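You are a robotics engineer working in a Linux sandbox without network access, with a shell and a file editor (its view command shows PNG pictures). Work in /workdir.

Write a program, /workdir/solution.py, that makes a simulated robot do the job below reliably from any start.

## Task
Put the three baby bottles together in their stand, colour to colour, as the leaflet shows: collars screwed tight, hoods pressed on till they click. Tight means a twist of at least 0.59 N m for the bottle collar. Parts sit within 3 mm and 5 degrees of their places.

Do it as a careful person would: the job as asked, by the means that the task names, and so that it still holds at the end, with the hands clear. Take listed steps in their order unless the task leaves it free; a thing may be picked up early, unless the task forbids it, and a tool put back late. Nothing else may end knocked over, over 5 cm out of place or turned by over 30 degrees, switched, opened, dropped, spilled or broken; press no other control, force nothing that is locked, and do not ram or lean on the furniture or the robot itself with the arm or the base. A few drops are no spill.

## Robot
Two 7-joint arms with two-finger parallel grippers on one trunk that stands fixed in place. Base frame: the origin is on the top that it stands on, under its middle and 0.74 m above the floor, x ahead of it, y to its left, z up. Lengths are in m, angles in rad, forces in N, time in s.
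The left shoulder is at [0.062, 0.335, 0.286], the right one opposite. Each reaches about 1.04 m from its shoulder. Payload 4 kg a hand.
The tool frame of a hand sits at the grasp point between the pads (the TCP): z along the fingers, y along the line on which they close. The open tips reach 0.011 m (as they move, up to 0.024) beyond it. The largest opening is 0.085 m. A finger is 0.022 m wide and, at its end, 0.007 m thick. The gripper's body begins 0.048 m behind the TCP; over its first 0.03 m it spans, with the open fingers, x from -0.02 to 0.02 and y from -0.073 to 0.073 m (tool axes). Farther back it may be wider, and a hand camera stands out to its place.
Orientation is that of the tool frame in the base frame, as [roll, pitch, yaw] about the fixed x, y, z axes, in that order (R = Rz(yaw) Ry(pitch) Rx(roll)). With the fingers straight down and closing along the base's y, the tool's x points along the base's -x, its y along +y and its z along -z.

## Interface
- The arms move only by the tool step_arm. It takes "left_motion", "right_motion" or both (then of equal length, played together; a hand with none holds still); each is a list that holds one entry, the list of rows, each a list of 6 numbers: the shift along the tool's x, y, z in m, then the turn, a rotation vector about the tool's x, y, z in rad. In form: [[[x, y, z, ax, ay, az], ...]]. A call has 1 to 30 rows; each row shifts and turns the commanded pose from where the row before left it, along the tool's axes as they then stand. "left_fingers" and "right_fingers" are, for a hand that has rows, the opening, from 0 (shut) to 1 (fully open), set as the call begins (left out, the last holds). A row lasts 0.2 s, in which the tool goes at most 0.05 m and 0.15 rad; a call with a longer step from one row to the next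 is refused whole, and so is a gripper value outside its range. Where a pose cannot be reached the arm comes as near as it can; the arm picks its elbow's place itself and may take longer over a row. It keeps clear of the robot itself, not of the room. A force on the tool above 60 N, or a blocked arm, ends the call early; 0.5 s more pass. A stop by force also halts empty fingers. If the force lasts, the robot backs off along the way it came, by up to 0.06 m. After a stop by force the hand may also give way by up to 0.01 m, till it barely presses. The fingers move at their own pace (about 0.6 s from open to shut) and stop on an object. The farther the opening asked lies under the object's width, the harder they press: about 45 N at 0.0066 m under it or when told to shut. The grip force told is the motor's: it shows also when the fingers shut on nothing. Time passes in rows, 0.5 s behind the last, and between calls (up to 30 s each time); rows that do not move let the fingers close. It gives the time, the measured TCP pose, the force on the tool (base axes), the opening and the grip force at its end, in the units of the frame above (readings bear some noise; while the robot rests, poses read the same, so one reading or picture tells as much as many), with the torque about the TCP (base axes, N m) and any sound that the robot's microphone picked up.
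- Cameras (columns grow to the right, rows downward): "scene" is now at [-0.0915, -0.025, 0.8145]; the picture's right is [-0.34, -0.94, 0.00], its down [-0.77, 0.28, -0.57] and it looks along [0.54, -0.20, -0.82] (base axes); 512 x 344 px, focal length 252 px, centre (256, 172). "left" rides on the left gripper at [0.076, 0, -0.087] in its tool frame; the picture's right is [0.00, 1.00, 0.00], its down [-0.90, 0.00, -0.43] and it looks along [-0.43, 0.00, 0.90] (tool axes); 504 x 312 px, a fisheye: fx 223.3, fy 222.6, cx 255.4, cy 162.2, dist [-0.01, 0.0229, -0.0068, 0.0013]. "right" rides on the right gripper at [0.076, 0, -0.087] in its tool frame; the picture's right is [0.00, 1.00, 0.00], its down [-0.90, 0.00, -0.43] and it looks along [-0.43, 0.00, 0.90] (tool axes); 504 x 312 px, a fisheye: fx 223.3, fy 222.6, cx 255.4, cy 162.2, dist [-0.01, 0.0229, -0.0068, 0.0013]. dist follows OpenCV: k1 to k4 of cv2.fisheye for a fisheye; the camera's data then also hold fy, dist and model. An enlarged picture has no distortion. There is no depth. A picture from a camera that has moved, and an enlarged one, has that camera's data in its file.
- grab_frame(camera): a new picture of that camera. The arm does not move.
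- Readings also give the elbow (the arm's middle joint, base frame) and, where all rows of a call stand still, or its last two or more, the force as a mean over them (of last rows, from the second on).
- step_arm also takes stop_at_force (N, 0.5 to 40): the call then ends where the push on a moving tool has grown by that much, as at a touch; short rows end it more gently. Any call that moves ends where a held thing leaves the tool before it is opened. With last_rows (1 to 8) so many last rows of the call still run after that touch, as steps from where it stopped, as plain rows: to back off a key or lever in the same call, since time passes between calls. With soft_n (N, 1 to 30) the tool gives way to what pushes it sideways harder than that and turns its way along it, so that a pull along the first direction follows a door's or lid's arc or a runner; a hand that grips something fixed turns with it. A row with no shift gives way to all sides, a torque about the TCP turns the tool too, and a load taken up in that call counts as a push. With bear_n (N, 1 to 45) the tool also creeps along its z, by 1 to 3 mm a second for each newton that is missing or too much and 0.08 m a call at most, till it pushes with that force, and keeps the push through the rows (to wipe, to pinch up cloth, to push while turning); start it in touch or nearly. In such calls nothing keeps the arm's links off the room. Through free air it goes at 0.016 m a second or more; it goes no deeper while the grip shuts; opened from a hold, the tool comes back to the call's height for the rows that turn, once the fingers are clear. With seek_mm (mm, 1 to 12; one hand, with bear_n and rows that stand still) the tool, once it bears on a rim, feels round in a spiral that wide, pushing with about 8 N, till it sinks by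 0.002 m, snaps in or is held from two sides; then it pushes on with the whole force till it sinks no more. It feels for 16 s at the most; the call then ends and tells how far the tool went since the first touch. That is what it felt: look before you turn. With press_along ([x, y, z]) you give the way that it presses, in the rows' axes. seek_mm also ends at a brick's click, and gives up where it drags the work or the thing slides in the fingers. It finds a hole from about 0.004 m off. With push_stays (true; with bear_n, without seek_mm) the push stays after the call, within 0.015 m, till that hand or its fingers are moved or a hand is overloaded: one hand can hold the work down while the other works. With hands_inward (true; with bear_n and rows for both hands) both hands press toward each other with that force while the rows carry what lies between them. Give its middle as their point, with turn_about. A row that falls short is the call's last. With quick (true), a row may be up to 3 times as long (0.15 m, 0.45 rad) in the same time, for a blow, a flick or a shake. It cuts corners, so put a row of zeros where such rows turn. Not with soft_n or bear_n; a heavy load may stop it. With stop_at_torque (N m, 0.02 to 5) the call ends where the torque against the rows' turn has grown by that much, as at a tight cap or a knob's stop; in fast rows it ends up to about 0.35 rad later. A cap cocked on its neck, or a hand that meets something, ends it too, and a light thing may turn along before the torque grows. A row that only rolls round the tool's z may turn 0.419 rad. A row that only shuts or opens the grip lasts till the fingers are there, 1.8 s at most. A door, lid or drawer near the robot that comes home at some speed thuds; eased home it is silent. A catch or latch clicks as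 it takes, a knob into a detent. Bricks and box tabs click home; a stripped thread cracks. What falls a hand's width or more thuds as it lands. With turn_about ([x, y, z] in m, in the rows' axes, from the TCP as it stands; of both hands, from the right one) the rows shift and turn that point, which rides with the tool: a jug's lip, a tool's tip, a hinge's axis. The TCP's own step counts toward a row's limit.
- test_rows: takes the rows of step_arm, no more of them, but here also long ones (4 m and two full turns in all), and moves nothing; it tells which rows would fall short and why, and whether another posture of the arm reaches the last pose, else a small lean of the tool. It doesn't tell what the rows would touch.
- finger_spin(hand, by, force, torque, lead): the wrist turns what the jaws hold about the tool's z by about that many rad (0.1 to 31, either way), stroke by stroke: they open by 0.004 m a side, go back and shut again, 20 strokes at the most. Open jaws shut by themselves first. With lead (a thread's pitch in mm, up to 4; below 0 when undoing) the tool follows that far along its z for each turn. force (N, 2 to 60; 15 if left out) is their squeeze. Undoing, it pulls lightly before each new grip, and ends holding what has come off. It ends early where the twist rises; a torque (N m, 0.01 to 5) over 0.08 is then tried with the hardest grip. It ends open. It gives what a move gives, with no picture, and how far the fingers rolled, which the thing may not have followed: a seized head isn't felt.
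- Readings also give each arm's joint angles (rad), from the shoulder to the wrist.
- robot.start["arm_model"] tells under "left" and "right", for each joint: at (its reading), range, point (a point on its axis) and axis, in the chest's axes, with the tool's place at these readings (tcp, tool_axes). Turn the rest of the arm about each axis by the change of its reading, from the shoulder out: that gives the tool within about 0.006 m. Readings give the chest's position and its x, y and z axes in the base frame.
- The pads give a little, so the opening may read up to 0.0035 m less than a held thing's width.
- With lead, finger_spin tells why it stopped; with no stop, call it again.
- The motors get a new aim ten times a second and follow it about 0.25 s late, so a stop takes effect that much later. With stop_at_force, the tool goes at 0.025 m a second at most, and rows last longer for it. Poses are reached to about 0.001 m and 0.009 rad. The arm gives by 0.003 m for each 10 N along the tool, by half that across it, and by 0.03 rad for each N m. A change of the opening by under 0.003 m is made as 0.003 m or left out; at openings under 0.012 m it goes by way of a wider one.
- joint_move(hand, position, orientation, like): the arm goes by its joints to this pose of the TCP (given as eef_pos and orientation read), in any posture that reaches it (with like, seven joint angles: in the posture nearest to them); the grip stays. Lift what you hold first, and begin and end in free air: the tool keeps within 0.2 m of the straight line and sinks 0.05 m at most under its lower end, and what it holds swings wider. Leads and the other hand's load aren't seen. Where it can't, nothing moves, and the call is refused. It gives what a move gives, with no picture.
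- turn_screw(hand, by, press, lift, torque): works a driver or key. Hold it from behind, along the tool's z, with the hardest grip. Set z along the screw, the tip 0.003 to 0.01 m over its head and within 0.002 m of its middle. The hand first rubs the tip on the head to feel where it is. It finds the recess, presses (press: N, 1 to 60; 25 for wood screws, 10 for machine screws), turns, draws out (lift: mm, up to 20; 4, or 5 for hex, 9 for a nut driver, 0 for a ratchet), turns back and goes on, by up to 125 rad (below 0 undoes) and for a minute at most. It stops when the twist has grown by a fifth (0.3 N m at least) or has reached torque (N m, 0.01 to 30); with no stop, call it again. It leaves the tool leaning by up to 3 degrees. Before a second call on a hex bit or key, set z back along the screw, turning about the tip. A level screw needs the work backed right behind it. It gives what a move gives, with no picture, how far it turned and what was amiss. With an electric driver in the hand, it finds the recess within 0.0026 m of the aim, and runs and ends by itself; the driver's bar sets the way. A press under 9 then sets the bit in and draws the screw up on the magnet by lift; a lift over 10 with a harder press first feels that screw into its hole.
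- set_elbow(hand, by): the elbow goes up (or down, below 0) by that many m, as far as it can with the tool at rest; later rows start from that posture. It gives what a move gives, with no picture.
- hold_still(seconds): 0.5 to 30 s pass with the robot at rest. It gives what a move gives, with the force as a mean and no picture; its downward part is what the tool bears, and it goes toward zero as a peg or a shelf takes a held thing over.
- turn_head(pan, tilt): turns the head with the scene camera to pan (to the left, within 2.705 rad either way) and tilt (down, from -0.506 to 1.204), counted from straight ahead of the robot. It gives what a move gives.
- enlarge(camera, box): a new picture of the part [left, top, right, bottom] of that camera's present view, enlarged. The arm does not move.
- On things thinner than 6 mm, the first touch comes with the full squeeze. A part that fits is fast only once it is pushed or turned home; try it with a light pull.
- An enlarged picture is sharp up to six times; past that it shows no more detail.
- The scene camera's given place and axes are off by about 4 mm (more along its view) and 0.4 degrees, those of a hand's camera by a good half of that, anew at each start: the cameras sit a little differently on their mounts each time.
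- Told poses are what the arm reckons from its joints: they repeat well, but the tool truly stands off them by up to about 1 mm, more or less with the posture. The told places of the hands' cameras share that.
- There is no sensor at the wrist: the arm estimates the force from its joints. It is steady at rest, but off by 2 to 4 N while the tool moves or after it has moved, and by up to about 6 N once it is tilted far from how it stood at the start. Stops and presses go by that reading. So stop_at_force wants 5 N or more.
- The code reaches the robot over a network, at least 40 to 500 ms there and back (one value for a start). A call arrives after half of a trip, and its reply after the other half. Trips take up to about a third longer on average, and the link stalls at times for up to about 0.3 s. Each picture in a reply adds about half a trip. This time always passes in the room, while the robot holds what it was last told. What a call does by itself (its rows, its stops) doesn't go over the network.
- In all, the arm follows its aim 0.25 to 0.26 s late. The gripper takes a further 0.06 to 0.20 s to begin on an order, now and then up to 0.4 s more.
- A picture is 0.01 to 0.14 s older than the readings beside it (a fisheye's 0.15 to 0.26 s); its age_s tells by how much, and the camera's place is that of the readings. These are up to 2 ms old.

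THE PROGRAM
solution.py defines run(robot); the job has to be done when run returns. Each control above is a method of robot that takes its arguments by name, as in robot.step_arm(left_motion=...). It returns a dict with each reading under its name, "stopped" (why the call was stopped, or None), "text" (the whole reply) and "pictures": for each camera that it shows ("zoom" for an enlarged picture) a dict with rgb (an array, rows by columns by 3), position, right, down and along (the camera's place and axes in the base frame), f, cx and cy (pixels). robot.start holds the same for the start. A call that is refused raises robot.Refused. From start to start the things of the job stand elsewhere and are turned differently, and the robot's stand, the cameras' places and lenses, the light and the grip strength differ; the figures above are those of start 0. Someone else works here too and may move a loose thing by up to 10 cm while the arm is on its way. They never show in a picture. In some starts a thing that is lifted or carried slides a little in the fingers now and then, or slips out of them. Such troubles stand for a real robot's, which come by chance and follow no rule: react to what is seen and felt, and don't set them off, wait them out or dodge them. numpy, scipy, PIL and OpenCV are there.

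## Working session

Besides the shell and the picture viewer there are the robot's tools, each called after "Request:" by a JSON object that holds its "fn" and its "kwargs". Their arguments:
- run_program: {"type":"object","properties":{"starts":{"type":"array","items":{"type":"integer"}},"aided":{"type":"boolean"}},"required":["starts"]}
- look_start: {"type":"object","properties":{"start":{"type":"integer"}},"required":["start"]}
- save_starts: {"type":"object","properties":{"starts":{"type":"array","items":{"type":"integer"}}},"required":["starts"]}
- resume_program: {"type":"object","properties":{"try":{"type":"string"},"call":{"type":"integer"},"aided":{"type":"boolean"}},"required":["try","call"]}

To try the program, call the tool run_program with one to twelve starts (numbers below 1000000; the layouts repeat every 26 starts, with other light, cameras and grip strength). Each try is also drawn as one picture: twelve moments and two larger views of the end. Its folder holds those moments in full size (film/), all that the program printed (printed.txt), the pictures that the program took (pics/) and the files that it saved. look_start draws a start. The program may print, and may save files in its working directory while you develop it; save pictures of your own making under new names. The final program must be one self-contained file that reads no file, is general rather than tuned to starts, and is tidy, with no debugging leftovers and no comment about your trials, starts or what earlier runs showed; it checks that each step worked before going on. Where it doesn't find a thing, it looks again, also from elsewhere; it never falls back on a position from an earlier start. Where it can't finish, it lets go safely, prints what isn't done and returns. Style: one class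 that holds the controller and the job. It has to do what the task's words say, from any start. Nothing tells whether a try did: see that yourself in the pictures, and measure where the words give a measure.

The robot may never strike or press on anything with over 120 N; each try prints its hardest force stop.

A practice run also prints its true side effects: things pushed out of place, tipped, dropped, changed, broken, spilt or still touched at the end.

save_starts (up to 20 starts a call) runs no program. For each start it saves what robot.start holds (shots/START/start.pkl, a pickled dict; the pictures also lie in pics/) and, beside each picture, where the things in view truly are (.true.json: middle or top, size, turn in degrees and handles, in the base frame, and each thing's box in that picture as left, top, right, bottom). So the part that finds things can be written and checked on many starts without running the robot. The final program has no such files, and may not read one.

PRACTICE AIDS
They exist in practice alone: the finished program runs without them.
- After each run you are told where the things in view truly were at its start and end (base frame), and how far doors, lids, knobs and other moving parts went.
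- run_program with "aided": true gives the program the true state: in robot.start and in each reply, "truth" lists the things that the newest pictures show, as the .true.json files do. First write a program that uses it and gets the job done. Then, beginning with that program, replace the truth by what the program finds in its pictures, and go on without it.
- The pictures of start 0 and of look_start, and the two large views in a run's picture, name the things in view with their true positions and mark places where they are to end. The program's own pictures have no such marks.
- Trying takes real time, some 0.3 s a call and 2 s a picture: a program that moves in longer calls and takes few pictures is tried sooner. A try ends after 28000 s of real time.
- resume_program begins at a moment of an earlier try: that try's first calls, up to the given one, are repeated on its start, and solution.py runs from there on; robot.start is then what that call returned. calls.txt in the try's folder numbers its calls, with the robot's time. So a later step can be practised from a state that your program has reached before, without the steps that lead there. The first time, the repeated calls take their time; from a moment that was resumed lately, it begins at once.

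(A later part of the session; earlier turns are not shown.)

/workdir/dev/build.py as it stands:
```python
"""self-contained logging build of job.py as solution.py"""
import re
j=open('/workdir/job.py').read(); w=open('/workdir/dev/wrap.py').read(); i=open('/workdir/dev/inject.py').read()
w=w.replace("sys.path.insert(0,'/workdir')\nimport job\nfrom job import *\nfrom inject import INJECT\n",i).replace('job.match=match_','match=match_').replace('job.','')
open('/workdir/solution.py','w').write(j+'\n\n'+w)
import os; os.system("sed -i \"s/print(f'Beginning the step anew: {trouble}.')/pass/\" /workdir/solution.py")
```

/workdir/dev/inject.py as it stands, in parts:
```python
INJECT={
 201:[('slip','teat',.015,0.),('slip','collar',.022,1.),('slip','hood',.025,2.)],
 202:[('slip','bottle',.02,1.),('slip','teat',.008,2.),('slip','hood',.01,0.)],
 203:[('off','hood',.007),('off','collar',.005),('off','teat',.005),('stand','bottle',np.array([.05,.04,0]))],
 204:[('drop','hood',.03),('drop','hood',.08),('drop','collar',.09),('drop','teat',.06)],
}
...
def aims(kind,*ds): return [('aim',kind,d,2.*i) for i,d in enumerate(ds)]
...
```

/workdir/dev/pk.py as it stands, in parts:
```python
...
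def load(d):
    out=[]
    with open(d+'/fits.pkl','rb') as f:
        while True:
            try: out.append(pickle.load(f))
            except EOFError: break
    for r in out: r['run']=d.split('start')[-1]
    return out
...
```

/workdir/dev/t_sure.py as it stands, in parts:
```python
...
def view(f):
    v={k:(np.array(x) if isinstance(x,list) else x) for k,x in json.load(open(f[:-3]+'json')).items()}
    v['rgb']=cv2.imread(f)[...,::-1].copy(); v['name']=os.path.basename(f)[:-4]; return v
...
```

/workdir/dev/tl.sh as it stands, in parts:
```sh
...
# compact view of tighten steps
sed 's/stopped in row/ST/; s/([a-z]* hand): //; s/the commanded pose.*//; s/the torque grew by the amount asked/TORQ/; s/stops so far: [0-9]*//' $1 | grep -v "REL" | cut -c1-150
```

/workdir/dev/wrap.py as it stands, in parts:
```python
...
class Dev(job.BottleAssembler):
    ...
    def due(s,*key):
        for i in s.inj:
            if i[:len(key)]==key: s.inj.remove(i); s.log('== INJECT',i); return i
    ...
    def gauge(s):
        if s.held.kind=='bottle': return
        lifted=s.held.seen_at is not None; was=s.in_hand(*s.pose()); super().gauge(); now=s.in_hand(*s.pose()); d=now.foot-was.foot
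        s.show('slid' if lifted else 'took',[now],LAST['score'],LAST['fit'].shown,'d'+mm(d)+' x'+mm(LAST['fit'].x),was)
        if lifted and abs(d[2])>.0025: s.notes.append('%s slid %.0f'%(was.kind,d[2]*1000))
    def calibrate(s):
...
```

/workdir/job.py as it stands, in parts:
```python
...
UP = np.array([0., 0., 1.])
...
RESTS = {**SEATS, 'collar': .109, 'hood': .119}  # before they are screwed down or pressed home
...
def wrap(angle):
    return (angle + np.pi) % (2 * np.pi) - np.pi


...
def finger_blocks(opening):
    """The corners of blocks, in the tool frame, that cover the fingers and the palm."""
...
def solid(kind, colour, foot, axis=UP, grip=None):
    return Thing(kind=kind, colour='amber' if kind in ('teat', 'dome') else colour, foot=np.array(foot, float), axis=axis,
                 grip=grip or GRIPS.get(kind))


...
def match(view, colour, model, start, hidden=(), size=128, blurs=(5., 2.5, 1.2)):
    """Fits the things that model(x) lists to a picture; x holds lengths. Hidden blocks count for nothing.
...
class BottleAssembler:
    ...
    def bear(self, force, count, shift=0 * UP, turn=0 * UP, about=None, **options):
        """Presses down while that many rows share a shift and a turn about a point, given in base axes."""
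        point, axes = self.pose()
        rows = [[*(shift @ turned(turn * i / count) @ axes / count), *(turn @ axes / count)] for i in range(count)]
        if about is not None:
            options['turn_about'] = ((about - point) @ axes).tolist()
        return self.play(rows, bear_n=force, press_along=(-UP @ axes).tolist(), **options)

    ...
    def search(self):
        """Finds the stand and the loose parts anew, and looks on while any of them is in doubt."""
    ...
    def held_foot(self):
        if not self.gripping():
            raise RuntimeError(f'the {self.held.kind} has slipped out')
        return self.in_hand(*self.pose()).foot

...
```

```bash
cd /workdir; cat > dev/t_g633.py <<'E'
import sys; sys.path.insert(0,'/workdir/dev')
from t_sure import *
b=BottleAssembler(Thing(Refused=KeyError,start=pickle.load(open('/workdir/shots/9/start.pkl','rb'))))
for n in (363,367):
    v=view(f'/workdir/runs/051_start633/pics/{n}_zoom.png')
    L=b.lenses['left']; A=np.array([L[k] for k in('right','down','along')]); W=np.array([v[k] for k in('right','down','along')])
    axes=W.T@A; p=v['position']-axes@L['position']
    was=solid('collar','pink',p-.0235*UP); hid=[p+k@axes.T for k in finger_blocks(.0464)]
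    f=match(v,'pink',lambda x:[solid('collar','pink',was.foot+x*UP)],[0],hid); print(n,np.round(f.x*1000,1),round(f.score,2),round(f.shown,2))
E
python dev/t_g633.py; grep -h " slid " runs/0[3-5]*/log.txt | python -c "
import sys,re,numpy as np
R={}
for l in sys.stdin:
    m=re.search(r'slid \w (\w+)\(.* s(\S+) v\S+ (?:err\S+ \S+ dz(\S+) tilt(\S+))? *d\(\S+ \S+ (\S+)\)',l)
    if m: R.setdefault(m[1],[]).append((float(m[5]),m[3] and float(m[3]),m[4],float(m[2])))
for k,v in R.items(): print(k,len(v),'sd %.2f'%np.std([x[0] for x in v if abs(x[0])<2]),sorted([x for x in v if abs(x[0])>2 or abs(x[1] or 0)>2.5],key=lambda x:x[0]))
"
```

```text
363 [-6.6] 0.71 0.93
367 [-0.4] 0.95 0.9
teat 211 sd 0.32 [(-5.1, None, None, 0.88), (-4.2, None, None, 0.94), (-4.1, 0.0, '0', 0.92), (-4.1, None, None, 0.87), (-3.3, None, None, 0.9), (-3.1, None, None, 0.96), (-3.0, None, None, 0.92), (-2.3, None, None, 0.95)]
collar 203 sd 0.30 [(2.2, 2.7, '0', 0.94), (3.2, None, None, 0.92), (3.4, None, None, 0.91), (4.0, None, None, 0.92), (4.1, 0.4, '1', 0.91)]
hood 197 sd 0.36 [(-5.0, -5.5, '0', 0.95), (2.1, 0.1, '0', 0.95), (2.7, None, None, 0.97), (3.8, None, None, 0.98)]
```

```bash
cd /workdir; grep -h " took \| slid " runs/0{33,37,38,39,40,49,50}*/log.txt | python -c "
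import sys,re,numpy as np
R={}
for l in sys.stdin:
    m=re.search(r'(took|slid) \w (\w+)\(.* s(\S+) v(\S+) .*x\((\S+)\)',l)
    if m and 'lean' not in l: R.setdefault((m[2],m[1]),[]).append((float(m[5]),float(m[3]),float(m[4])))
for k,v in sorted(R.items()):
    a=np.array(v); print(k,len(v),'x',np.percentile(a[:,0],[0,2,50,98,100]).round(1),'score',np.percentile(a[:,1],[0,2,10,50]).round(2),'odd',[x[:2] for x in v if (abs(x[0])>2.5 and k[1]=='took') or x[1]<.8][:14])
"; grep -n "def gauge" -A17 job.py | tail -8; grep -n "def put" -A34 job.py | tail -22
```

```text
('collar', 'slid') 122 x [-1.7 -1.3  0.1  2.7  4.6] score [0.87 0.88 0.91 0.93] odd []
('collar', 'took') 130 x [-1.8 -1.5 -0.2  0.7  1.5] score [0.65 0.72 0.83 0.9 ] odd [(-0.4, 0.79), (0.5, 0.7), (0.1, 0.74), (0.1, 0.65), (0.4, 0.77), (-0.2, 0.75), (-1.7, 0.73), (0.5, 0.7), (-0.4, 0.76)]
('hood', 'slid') 114 x [-3.6 -1.7 -0.5  1.6  3.3] score [0.81 0.88 0.92 0.95] odd []
('hood', 'took') 150 x [-3.8 -1.2 -0.4  0.4  2.1] score [0.73 0.89 0.92 0.94] odd [(-3.8, 0.98), (2.1, 0.73)]
('teat', 'slid') 121 x [-5.5 -3.9 -0.3  0.8  1. ] score [0.77 0.84 0.86 0.9 ] odd [(-1.8, 0.77)]
('teat', 'took') 144 x [-2.4 -1.5 -0.3  0.7  1.6] score [0.   0.81 0.86 0.92] odd [(0.0, 0.0), (-0.2, 0.79), (0.0, 0.0)]
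1077-        hidden = self.hiding(was, point, axes, self.opening(), held=False)
1078-        fit = match(self.close_up([was], .014), was.colour, slid, [0], hidden)
1079-        if fit.score > .6:
1080-            if self.held.seen_at is None:
1081-                self.held.seen_at = fit.x[0]
1082-            self.held.foot += (fit.x[0] - self.held.seen_at) * self.held.axis
1083-
1084-    def survey(self, pan):
1313-            self.glide(over + (top + .012) * UP, axes, via=[corner], within=.002, step=.02)
1314-            self.glide(over + (rim + .007) * UP, axes, step=.02, stop_at_force=12)
1315-            self.align(spot)
1316-            self.sounds = ''
1317-            self.lower(self.held_foot()[2] - RESTS[kind] + .003)
1318-            if self.held_foot()[2] >= RESTS[kind] + slack:
1319-                # A part that has caught on its bottle sinks now; lifting it would pull the bottle out.
1320-                self.bear(9, 5)
1321-            if self.held_foot()[2] < RESTS[kind] + slack:
1322-                break
1323-            self.rise(top + .025 - self.held_foot()[2])
1324-        else:
1325-            self.doubt(colour)
1326-            raise RuntimeError(f'the {kind} does not go in')
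1327-        if kind == 'hood':
1328-            self.press_home(colour, 26)
1329-        self.let_go()
1330-        self.fitted[colour].append(kind)
1331-        self.unsure.add(colour)
1332-        self.rise(.075)
1333-        self.review(colour, self.pose()[0], yaw, tilt)
1334-
```

```bash
cd /workdir; python - <<'E'
s=open('job.py').read()
def rep(a,b):
    global s
    assert s.count(a)==1,(s.count(a),a); s=s.replace(a,b)
rep("""        if fit.score > .6:
            if self.held.seen_at is None:
                self.held.seen_at = fit.x[0]
            self.held.foot +=""","""        if self.held.seen_at is None:
            self.held.seen_at = np.clip(fit.x[0], -.0012, .0012)  # no more than the camera can be off
        elif fit.score > .75:
            self.held.foot +=""")
rep("""            if self.held_foot()[2] >= RESTS[kind] + slack:
                # A part that has caught on its bottle sinks now; lifting it would pull the bottle out.
                self.bear(9, 5)
            if self.held_foot()[2] < RESTS[kind] + slack:
                break
""","""            proud = self.held_foot()[2] - RESTS[kind]
            if proud < slack:
                break
            if kind in ('collar', 'hood') and proud < .013:
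                # It may have caught, and lifting it would pull the bottle out, so it is felt in instead.
                self.bear(10, 4, seek_mm=5)
                break
""")
open('job.py','w').write(s)
w=open('dev/wrap.py').read()
w=w.replace("""        if lifted and abs(d[2])>.0025""","""        i=lifted and s.due('gauge',was.kind)
        if i: s.held.foot+=i[2]*s.held.axis
        if lifted and abs(d[2])>.0025""")
open('dev/wrap.py','w').write(w)
E
cat >> dev/inject.py <<'E'
INJECT.update({
 608:aims('collar',.003,.004,.005)+aims('hood',.006,.007)+[('gauge','hood',.0)]*2+[('gauge','hood',.008)],
 609:[('gauge','collar',.006),('gauge','collar',-.005),('gauge','collar',.005),('gauge','hood',.006),('gauge','hood',-.005)]+aims('hood',0,0,.008),
 610:aims('collar',.0035,.0025,.006)+aims('hood',.005,.009)})
E
cp job.py dev/job_v12.py; python dev/build.py
```

```text
(no output)
```

Request:
{"fn": "run_program", "kwargs": {"starts": [634,608,609,610], "aided": true}}

```text
start 634: the program ran to its end; ended at 1021 s after 583 calls; force stops 0; side effects: none; picture: runs/053_start634/film.png
truly, at the start (base frame, m): bottle stand middle [0.725, -0.148, 0.017], turned -169.0 degrees; baby bottle middle [0.834, -0.032, 0.055], turned 106.0 degrees; bottle teat middle [0.545, -0.164, 0.021], turned 122.0 degrees; baby bottle middle [0.578, -0.038, 0.055], turned 89.0 degrees; bottle teat middle [0.408, -0.11, 0.021], turned 80.0 degrees; baby bottle middle [0.878, -0.29, 0.055], turned -178.0 degrees; bottle teat middle [0.475, -0.132, 0.021], turned 144.0 degrees; bottle collar middle [0.458, -0.04, 0.009], turned -163.0 degrees; bottle hood middle [0.19, 0.005, 0.022], turned -46.0 degrees; bottle collar middle [0.486, -0.245, 0.009],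 turned 83.0 degrees; bottle hood middle [0.376, -0.263, 0.022], turned 81.0 degrees; bottle collar middle [0.42, -0.339, 0.009], turned -16.0 degrees; bottle hood middle [0.377, 0.053, 0.022], turned 112.0 degrees; bottle leaflet middle [0.667, 0.15, 0.133], turned 10.0 degrees
truly, at the end (base frame, m): bottle stand middle [0.729, -0.146, 0.017], turned -168.0 degrees; baby bottle middle [0.809, -0.129, 0.061], turned -112.0 degrees; bottle teat middle [0.809, -0.129, 0.129], turned -22.0 degrees; baby bottle middle [0.73, -0.146, 0.061], turned 49.0 degrees; bottle teat middle [0.65, -0.164, 0.129], turned 48.0 degrees; baby bottle middle [0.65, -0.164, 0.061], turned -180.0 degrees; bottle teat middle [0.729, -0.146, 0.129], turned 110.0 degrees; bottle collar middle [0.809, -0.129, 0.111], turned 145.0 degrees; bottle hood middle [0.809, -0.129, 0.136], turned -157.0 degrees; bottle collar middle [0.73, -0.146, 0.111], turned -133.0 degrees; bottle hood middle [0.73, -0.146, 0.136], turned 81.0 degrees; bottle collar middle [0.65, -0.164, 0.111], turned 171.0 degrees; bottle hood middle [0.65, -0.164, 0.136], turned 166.0 degrees
All three bottles are put together.
real 1687s ['++', '++', '-+----']

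start 608: the program ran to its end; ended at 1351 s after 825 calls; force stops 0; side effects: none; picture: runs/053_start608/film.png
truly, at the start (base frame, m): bottle stand middle [0.725, -0.148, 0.017], turned -169.0 degrees; baby bottle middle [0.834, -0.032, 0.055], turned 106.0 degrees; bottle teat middle [0.545, -0.164, 0.021], turned 122.0 degrees; baby bottle middle [0.578, -0.038, 0.055], turned 89.0 degrees; bottle teat middle [0.408, -0.11, 0.021], turned 80.0 degrees; baby bottle middle [0.878, -0.29, 0.055], turned -178.0 degrees; bottle teat middle [0.475, -0.132, 0.021], turned 144.0 degrees; bottle collar middle [0.458, -0.04, 0.009], turned -163.0 degrees; bottle hood middle [0.19, 0.005, 0.022], turned -46.0 degrees; bottle collar middle [0.486, -0.245, 0.009], turned 83.0 degrees; bottle hood middle [0.376, -0.263, 0.022], turned 81.0 degrees; bottle collar middle [0.42, -0.339, 0.009], turned -16.0 degrees; bottle hood middle [0.377, 0.053, 0.022], turned 112.0 degrees; bottle leaflet middle [0.667, 0.15, 0.133], turned 10.0 degrees
truly, at the end (base frame, m): bottle stand middle [0.722, -0.148, 0.017], turned -169.0 degrees; baby bottle middle [0.802, -0.132, 0.061], turned -15.0 degrees; bottle teat middle [0.802, -0.132, 0.129], turned -25.0 degrees; baby bottle middle [0.723, -0.148, 0.061], turned -7.0 degrees; bottle teat middle [0.723, -0.149, 0.129], turned -15.0 degrees; baby bottle middle [0.642, -0.164, 0.061], turned -164.0 degrees; bottle teat middle [0.642, -0.164, 0.129], turned 132.0 degrees; bottle collar middle [0.802, -0.132, 0.111], turned -145.0 degrees; bottle hood middle [0.802, -0.132, 0.136], turned -137.0 degrees; bottle collar middle [0.723, -0.148, 0.111], turned -175.0 degrees; bottle hood middle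 [0.723, -0.148, 0.136], turned 79.0 degrees; bottle collar middle [0.642, -0.164, 0.111], turned 170.0 degrees; bottle hood middle [0.642, -0.164, 0.136], turned 48.0 degrees
All three bottles are put together.
real 2263s ['the bottle does not go i@96', 'teat slid -3', '--++', '+--+', '+---+', 'a move was stopped: stop@642']

start 609: the program ran to its end; ended at 812 s after 652 calls; force stops 3, the hardest at 78 N; side effects: none; picture: runs/053_start609/film.png
truly, at the start (base frame, m): bottle stand middle [0.373, -0.498, 0.017], turned 135.0 degrees; baby bottle middle [0.448, -0.42, 0.055], turned -28.0 degrees; bottle teat middle [0.149, -0.034, 0.021], turned 104.0 degrees; baby bottle middle [0.512, -0.339, 0.055], turned 164.0 degrees; bottle teat middle [0.413, -0.231, 0.021], turned 113.0 degrees; baby bottle middle [0.506, -0.485, 0.055], turned 176.0 degrees; bottle teat middle [0.271, -0.521, 0.021], turned -25.0 degrees; bottle collar middle [0.302, -0.125, 0.009], turned 19.0 degrees; bottle hood middle [0.24, -0.185, 0.022], turned -117.0 degrees; bottle collar middle [0.348, -0.332, 0.009], turned -87.0 degrees; bottle hood middle [0.229, 0.074, 0.022], turned 132.0 degrees; bottle collar middle [-0.069, -0.167, 0.009], turned 112.0 degrees; bottle hood middle [0.12, -0.155, 0.022], turned -79.0 degrees; bottle leaflet middle [0.541, -0.138, 0.133], turned -45.0 degrees; mirror pane middle [0.812, -0.585, 0.093], turned 45.0 degrees; slotted block middle [0.813, -0.587, 0.015], turned 45.0 degrees
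truly, at the end (base frame, m): bottle stand middle [0.37, -0.502, 0.017], turned 136.0 degrees; baby bottle middle [0.429, -0.559, 0.061], turned -47.0 degrees; bottle teat middle [0.429, -0.559, 0.13], turned 3.0 degrees; baby bottle middle [0.566, -0.483, 0.025], turned -109.0 degrees; bottle teat middle [0.637, -0.506, 0.024], turned -107.0 degrees; baby bottle middle [0.31, -0.446, 0.061], turned 173.0 degrees; bottle teat middle [0.311, -0.446, 0.13], turned 44.0 degrees; bottle collar middle [0.302, -0.125, 0.009], turned 19.0 degrees; bottle hood middle [0.24, -0.185, 0.022], turned -117.0 degrees; bottle collar middle [0.62, -0.501, 0.025], turned -109.0 degrees; bottle hood middle [0.229, 0.074, 0.022], turned 132.0 degrees; bottle collar middle [-0.069, -0.167, 0.009], turned 112.0 degrees; bottle hood middle [0.12, -0.155, 0.022], turned -79.0 degrees
Not done: the pink bottle has no collar; the blue bottle has no collar; the green bottle has no collar; the pink bottle has no hood; the blue bottle has no hood; the green bottle has no hood.
real 942s ['a move was stopped: stop@157', 'a move was stopped: stop@229', 'the blue collar is not w@293', 'the blue collar is not w@384', 'the blue collar is not w@455', 'the blue collar is not w@530', 'the blue collar is not w@595', 'the blue collar is not w@649']

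start 610: the program ran to its end; ended at 998 s after 616 calls; force stops 0; side effects: none; picture: runs/053_start610/film.png
truly, at the start (base frame, m): bottle stand middle [0.58, -0.146, 0.017], turned -5.0 degrees; baby bottle middle [0.846, -0.294, 0.055], turned 128.0 degrees; bottle teat middle [0.751, -0.226, 0.021], turned -85.0 degrees; baby bottle middle [0.681, -0.051, 0.055], turned 170.0 degrees; bottle teat middle [0.692, -0.28, 0.021], turned 49.0 degrees; baby bottle middle [0.763, -0.128, 0.055], turned -25.0 degrees; bottle teat middle [0.517, -0.315, 0.021], turned -8.0 degrees; bottle collar middle [0.347, -0.342, 0.009], turned -110.0 degrees; bottle hood middle [0.605, -0.302, 0.022], turned 150.0 degrees; bottle collar middle [0.379, -0.04, 0.009], turned 64.0 degrees; bottle hood middle [0.257, -0.345, 0.022], turned 19.0 degrees; bottle collar middle [0.317, -0.17, 0.009], turned 108.0 degrees; bottle hood middle [0.249, 0.077, 0.022], turned 154.0 degrees; bottle leaflet middle [0.668, 0.102, 0.133], turned 3.0 degrees
truly, at the end (base frame, m): bottle stand middle [0.575, -0.146, 0.017], turned -4.0 degrees; baby bottle middle [0.494, -0.14, 0.061], turned 109.0 degrees; bottle teat middle [0.657, -0.151, 0.129], turned -101.0 degrees; baby bottle middle [0.576, -0.146, 0.061], turned 59.0 degrees; bottle teat middle [0.576, -0.146, 0.129], turned -42.0 degrees; baby bottle middle [0.657, -0.151, 0.061], turned -56.0 degrees; bottle teat middle [0.493, -0.139, 0.129], turned -4.0 degrees; bottle collar middle [0.494, -0.14, 0.111], turned 63.0 degrees; bottle hood middle [0.494, -0.14, 0.136], turned 172.0 degrees; bottle collar middle [0.576, -0.146, 0.111], turned 127.0 degrees; bottle hood middle [0.576, -0.146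, 0.136], turned 44.0 degrees; bottle collar middle [0.657, -0.151, 0.111], turned -132.0 degrees; bottle hood middle [0.657, -0.151, 0.136], turned 107.0 degrees
All three bottles are put together.
real 1775s ['-++', '++', '--+--+']
```

```bash
cd /workdir; cp job.py solution.py
```

```text
(no output)
```

```bash
cd /workdir; cmp job.py solution.py && echo same; c(){ sed 's/stopped in row/ST/; s/([a-z]* hand): //; s/; the commanded pose.*//; s/the force on the tool changed by as much.*/FORCE/; s/the torque grew by the amount asked/TORQ/; s/stops so far: [0-9]*//' | cut -c1-${1:-140}; }; L=runs/053_start609/log.txt; a=$(grep -n "== put collar" $L | head -1 | cut -d: -f1); sed -n "$a,$((a+18))p" $L | c; echo; for s in 608 610; do echo "-- $s"; grep -A9 "INJECT" runs/053_start$s/log.txt | grep "INJECT\|forc=7\|mm=5\|recover" | sed 's/T([^)]*) w/w/' | c 190; done; grep -B3 "recover" runs/053_start608/log.txt | c
```

```text
same
== put collar blue -0.48 0.00
  #142 sr9  p(356.6 -488.8 203.1) y-0.47 t0.00 F(0 0 0) T(0.18 0.13 -0.15) w47.6 g41
  FIT32@143 loc a teat(372 -498) s0.98 v1.00 err(0.3 0.5) dz0.0 tilt0 e0.85
  TRUE stand(373 -498) y135 t0 z0.0; bottle(372 -499) y137 t0 z0.006; teat(372 -499) y93 t0 z0.109; collar(356 -489) y-132 t0 z0.18;
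  FIT33@144 slid b collar(356 -489) s0.93 v0.92 err(0.0 0.4) dz0.6 tilt0 d(0.0 0.0 0.5) x(-0.4)
== INJECT ('gauge', 'collar', 0.006)
  #145 sr5  p(373.0 -498.2 178.6) y-0.48 t-0.00 F(0 0 0) T(0.14 -0.03 -0.15) w47.6 g41
  #146 sr4 forc=12 p(373.1 -498.9 141.4) y-0.48 t0.01 F(1 -0 -0) T(0.17 0.18 -0.14) w47.6 g40
  #147 sr3 forc=7 p(373.1 -498.7 132.1) y-0.47 t0.01 F(0 0 1) T(0.26 0.09 -0.11) w47.6 g41 ST 2 FORCE
  #148 sr4 bear=10 mm=5 p(367.9 -501.3 131.9) y-0.48 t0.02 F(5 -1 7) T(0.15 -0.46 -0.15) w47.6 g41 the right tool went since the first touch
  #149 sr1 fing=59.6 p(367.8 -501.2 131.9) y-0.48 t0.02 F(0 -0 -1) T(0.23 -0.13 -0.15) w59.5 g0
  #150 sr4  p(364.6 -500.0 202.9) y-0.48 t0.00 F(1 -1 -1) T(0.25 0.05 -0.25) w59.5 g0
== review blue -0.48 0.0
  #151 sr3  p(364.6 -500.0 202.7) y-0.48 t0.00 F(1 -1 -1) T(0.24 0.06 -0.25) w59.5 g0
  FIT34@152 loc b collar(370 -503) s0.86 v1.00 err(-0.4 0.5) dz0.0 tilt0 e0.84
  TRUE stand(370 -502) y136 t0 z0.0; bottle(370 -503) y144 t0 z0.006; teat(370 -503) y100 t0 z0.109; collar(370 -503) y-132 t0 z0.109;
== set_aside b collar(370 -503) b collar(370 -502)
  #153 sr3 fing=74 p(369.3 -502.9 170.7) y-0.49 t0.00 F(0 0 0) T(0.00 0.12 -0.15) w74.7 g0
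  #154 sr3 forc=12 p(369.8 -502.4 132.7) y-0.49 t0.00 F(0 -0 1) T(0.12 -0.10 -0.17) w74.4 g0

-- 608
== INJECT ('aim', 'collar', 0.003, 0.0)
  #250 sr3 forc=7 p(644.5 -164.4 140.3) y0.29 t-0.00 F(1 1 1) w46.5 g40 ST 2 FORCE
  #251 sr4 bear=10 mm=5 p(647.6 -168.4 140.9) y0.28 t0.01 F(1 3 8) w46.5 g41 the right tool went since the first touch: [0.0026, -0.0044, 0.0005]
== INJECT ('aim', 'collar', 0.004, 2.0)
  #363 sr3 forc=7 p(721.9 -146.4 142.3) y0.27 t0.14 F(1 3 -1) w47.7 g40 ST 2 FORCE
  #364 sr4 bear=10 mm=5 p(717.5 -145.4 143.0) y0.27 t0.15 F(3 -3 8) w47.7 g40 the right tool went since the first touch: [-0.0043, 0.0011, 0.001]
== INJECT ('aim', 'collar', 0.005, 4.0)
  #481 sr3 forc=7 p(797.1 -135.0 142.3) y0.27 t0.29 F(0 0 1) w46.5 g40 ST 3 FORCE
  #482 sr4 bear=10 mm=5 p(799.7 -135.6 134.6) y0.27 t0.29 F(1 2 2) w46.5 g40 the right tool went since the first touch: [0.0011, -0.0012, -0.0079] ST 4 it sank and bears again, or is held fr
== INJECT ('gauge', 'hood', 0.0)
== INJECT ('aim', 'hood', 0.006, 0.0)
  #706 sr3 forc=7 p(646.9 -165.7 158.0) y0.28 t0.00 F(1 2 2) w46.5 g26 ST 3 FORCE
== INJECT ('gauge', 'hood', 0.0)
== INJECT ('aim', 'hood', 0.007, 2.0)
  #736 sr3 forc=7 p(637.7 -158.2 157.8) y0.28 t-0.00 F(-3 2 2) w47.7 g40 ST 3 FORCE
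== INJECT ('gauge', 'hood', 0.008)
  #763 sr3 forc=7 p(641.0 -164.4 153.3) y0.28 t0.01 F(-0 1 1) w46.8 g27 ST 3 FORCE
-- 610
== INJECT ('aim', 'collar', 0.0035, 0.0)
  #148 sr3 forc=7 p(665.2 -153.7 140.8) y0.29 t0.00 F(0 0 0) w47.6 g37 ST 2 FORCE
  #149 sr4 bear=10 mm=5 p(661.3 -156.9 132.7) y0.27 t0.01 F(-0 -1 1) w47.6 g36 the right tool went since the first touch: [-0.0043, -0.0033, -0.0081] ST 4 it sank and bears again, or is held
== INJECT ('aim', 'collar', 0.0025, 2.0)
  #256 sr3 forc=7 p(494.2 -138.4 140.7) y0.41 t0.00 F(0 2 0) w47.6 g37 ST 2 FORCE
  #257 sr4 bear=10 mm=5 p(496.4 -139.4 132.6) y0.41 t-0.00 F(-1 0 0) w47.6 g36 the right tool went since the first touch: [0.0017, -0.001, -0.0081] ST 4 it sank and bears again, or is held f
== INJECT ('aim', 'collar', 0.006, 4.0)
  #327 sr3 forc=7 p(574.6 -151.9 140.3) y0.34 t0.00 F(0 2 0) w47.6 g37 ST 2 FORCE
  #328 sr4 bear=10 mm=5 p(571.4 -148.6 140.4) y0.33 t0.02 F(3 1 8) w47.6 g36 the right tool went since the first touch: [-0.0038, 0.0027, 0.0002]
== INJECT ('aim', 'hood', 0.005, 0.0)
  #489 sr3 forc=7 p(661.8 -151.6 157.8) y0.28 t0.00 F(-2 -0 4) w46.2 g27
== INJECT ('aim', 'hood', 0.009, 2.0)
  #519 sr3 forc=7 p(653.4 -144.8 158.5) y0.28 t-0.00 F(-1 0 5) w46.9 g27
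  #94 sr3 forc=12 p(637.4 -164.3 115.4) y0.29 t0.42 F(2 1 1) T(-0.05 0.08 0.00) w48.7 g39
  #95 sr5 forc=7 p(637.6 -164.2 109.8) y0.29 t0.42 F(2 -0 1) T(-0.11 0.13 -0.01) w48.7 g39 ST 2 FORCE
  #96 sr3  p(637.3 -164.5 144.4) y0.28 t0.42 F(2 1 -0) T(-0.21 -0.07 -0.06) w48.7 g39
== recover RuntimeError('the bottle does not go in')
--
== put hood green 0.29 0.00
  #642 sr20  p(459.5 -133.8 238.0) y0.98 t0.00 F(1 2 -1) T(-0.21 -0.07 -0.02) w39.7 g0 heard: thud ST 13 the held thing left the tool
  TRUE stand(722 -148) y-169 t0 z0.0; bottle(641 -165) y-163 t0 z0.006; teat(640 -165) y133 t0 z0.109; collar(641 -165) y171 t0 z0.103;
== recover RuntimeError('a move was stopped: ST 13 the held thing left the tool
```

```bash
cd /workdir; c(){ sed 's/stopped in row/ST/; s/([a-z]* hand): //; s/; the commanded pose.*//; s/the torque grew by the amount asked/TORQ/; s/stops so far: [0-9]*//' | cut -c1-${1:-140}; }; L=runs/053_start634/log.txt; a=$(grep -n "== screw" $L | sed -n 3p | cut -d: -f1); b=$(grep -n "== put hood" $L | head -1 | cut -d: -f1); sed -n "$a,${b}p" $L | awk '/== tighten/{t=1} t' | grep "== tighten\|fing=30\|torq=0.[89]\|tight \|REL" | c 130 | head -44
```

```text
== tighten 26 tilt 0.42
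  #402 sr2 fing=30 p(800.5 -134.0 119.9) y0.97 t0.42 F(-2 -1 -1) T(0.01 -0.63 0.04) w47.3 g38
  #413 sr17 bear=26 torq=0.95 p(792.4 -132.8 116.9) y0.46 t0.64 F(4 1 27) T(-0.29 -0.79 0.37) w46.8 g39
  tight False
  REL 260.0 bottle 34.0
  REL 260.0 bottle 34.0
== tighten 28 tilt 0.42
  #422 sr2 fing=30 p(801.3 -134.6 120.1) y0.97 t0.42 F(-1 -0 -3) T(-0.03 -0.52 -0.02) w46.4 g38
  #433 sr17 bear=28 torq=0.92 p(792.7 -132.4 117.7) y0.59 t0.62 F(-1 0 0) T(-0.03 -0.45 0.04) w46.8 g39 ST 15 TORQ
  tight True
  REL 259.0 bottle 14.0
  REL 259.0 bottle 14.0
== tighten 28 tilt 0.42
  #439 sr2 fing=30 p(801.0 -133.8 120.7) y0.97 t0.42 F(-2 0 -2) T(-0.09 -0.41 -0.07) w47.3 g39
  #450 sr17 bear=28 torq=0.9 p(791.7 -133.0 118.0) y0.46 t0.63 F(-3 1 0) T(-0.15 -0.85 -0.17) w47.7 g38 ST 17 the arm was blocked
  tight False
  REL 258.0 bottle -14.0
  REL 258.0 bottle -14.0
== tighten 30 tilt 0.42
  #456 sr2 fing=30 p(801.0 -134.1 120.5) y0.97 t0.42 F(-3 1 -1) T(-0.22 -0.65 -0.12) w47.7 g39
  #467 sr17 bear=30 torq=0.85 p(797.3 -131.5 115.1) y0.45 t0.66 F(-8 -3 30) T(0.02 -0.50 0.32) w48.1 g39
  tight False
  REL 258.0 bottle -46.0
  REL 258.0 bottle -46.0
== tighten 30 tilt 0.42
  #476 sr2 fing=30 p(801.4 -134.4 121.1) y0.97 t0.43 F(0 1 -1) T(-0.06 -0.65 -0.10) w47.3 g38
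  #487 sr17 bear=30 torq=0.82 p(798.9 -132.9 115.6) y0.45 t0.66 F(-7 -2 29) T(-0.09 -0.62 0.32) w47.3 g39
  tight False
  REL 258.0 bottle -79.0
  REL 258.0 bottle -79.0
== tighten 32 tilt 0.42
  #496 sr2 fing=30 p(800.8 -134.4 120.3) y0.96 t0.42 F(0 -1 -2) T(-0.03 -0.33 0.08) w46.8 g39
  #507 sr17 bear=32 torq=0.8 p(797.6 -133.2 114.5) y0.45 t0.68 F(-6 -2 32) T(-0.15 -0.53 0.11) w46.8 g38
  tight False
  REL 257.0 bottle -111.0
```

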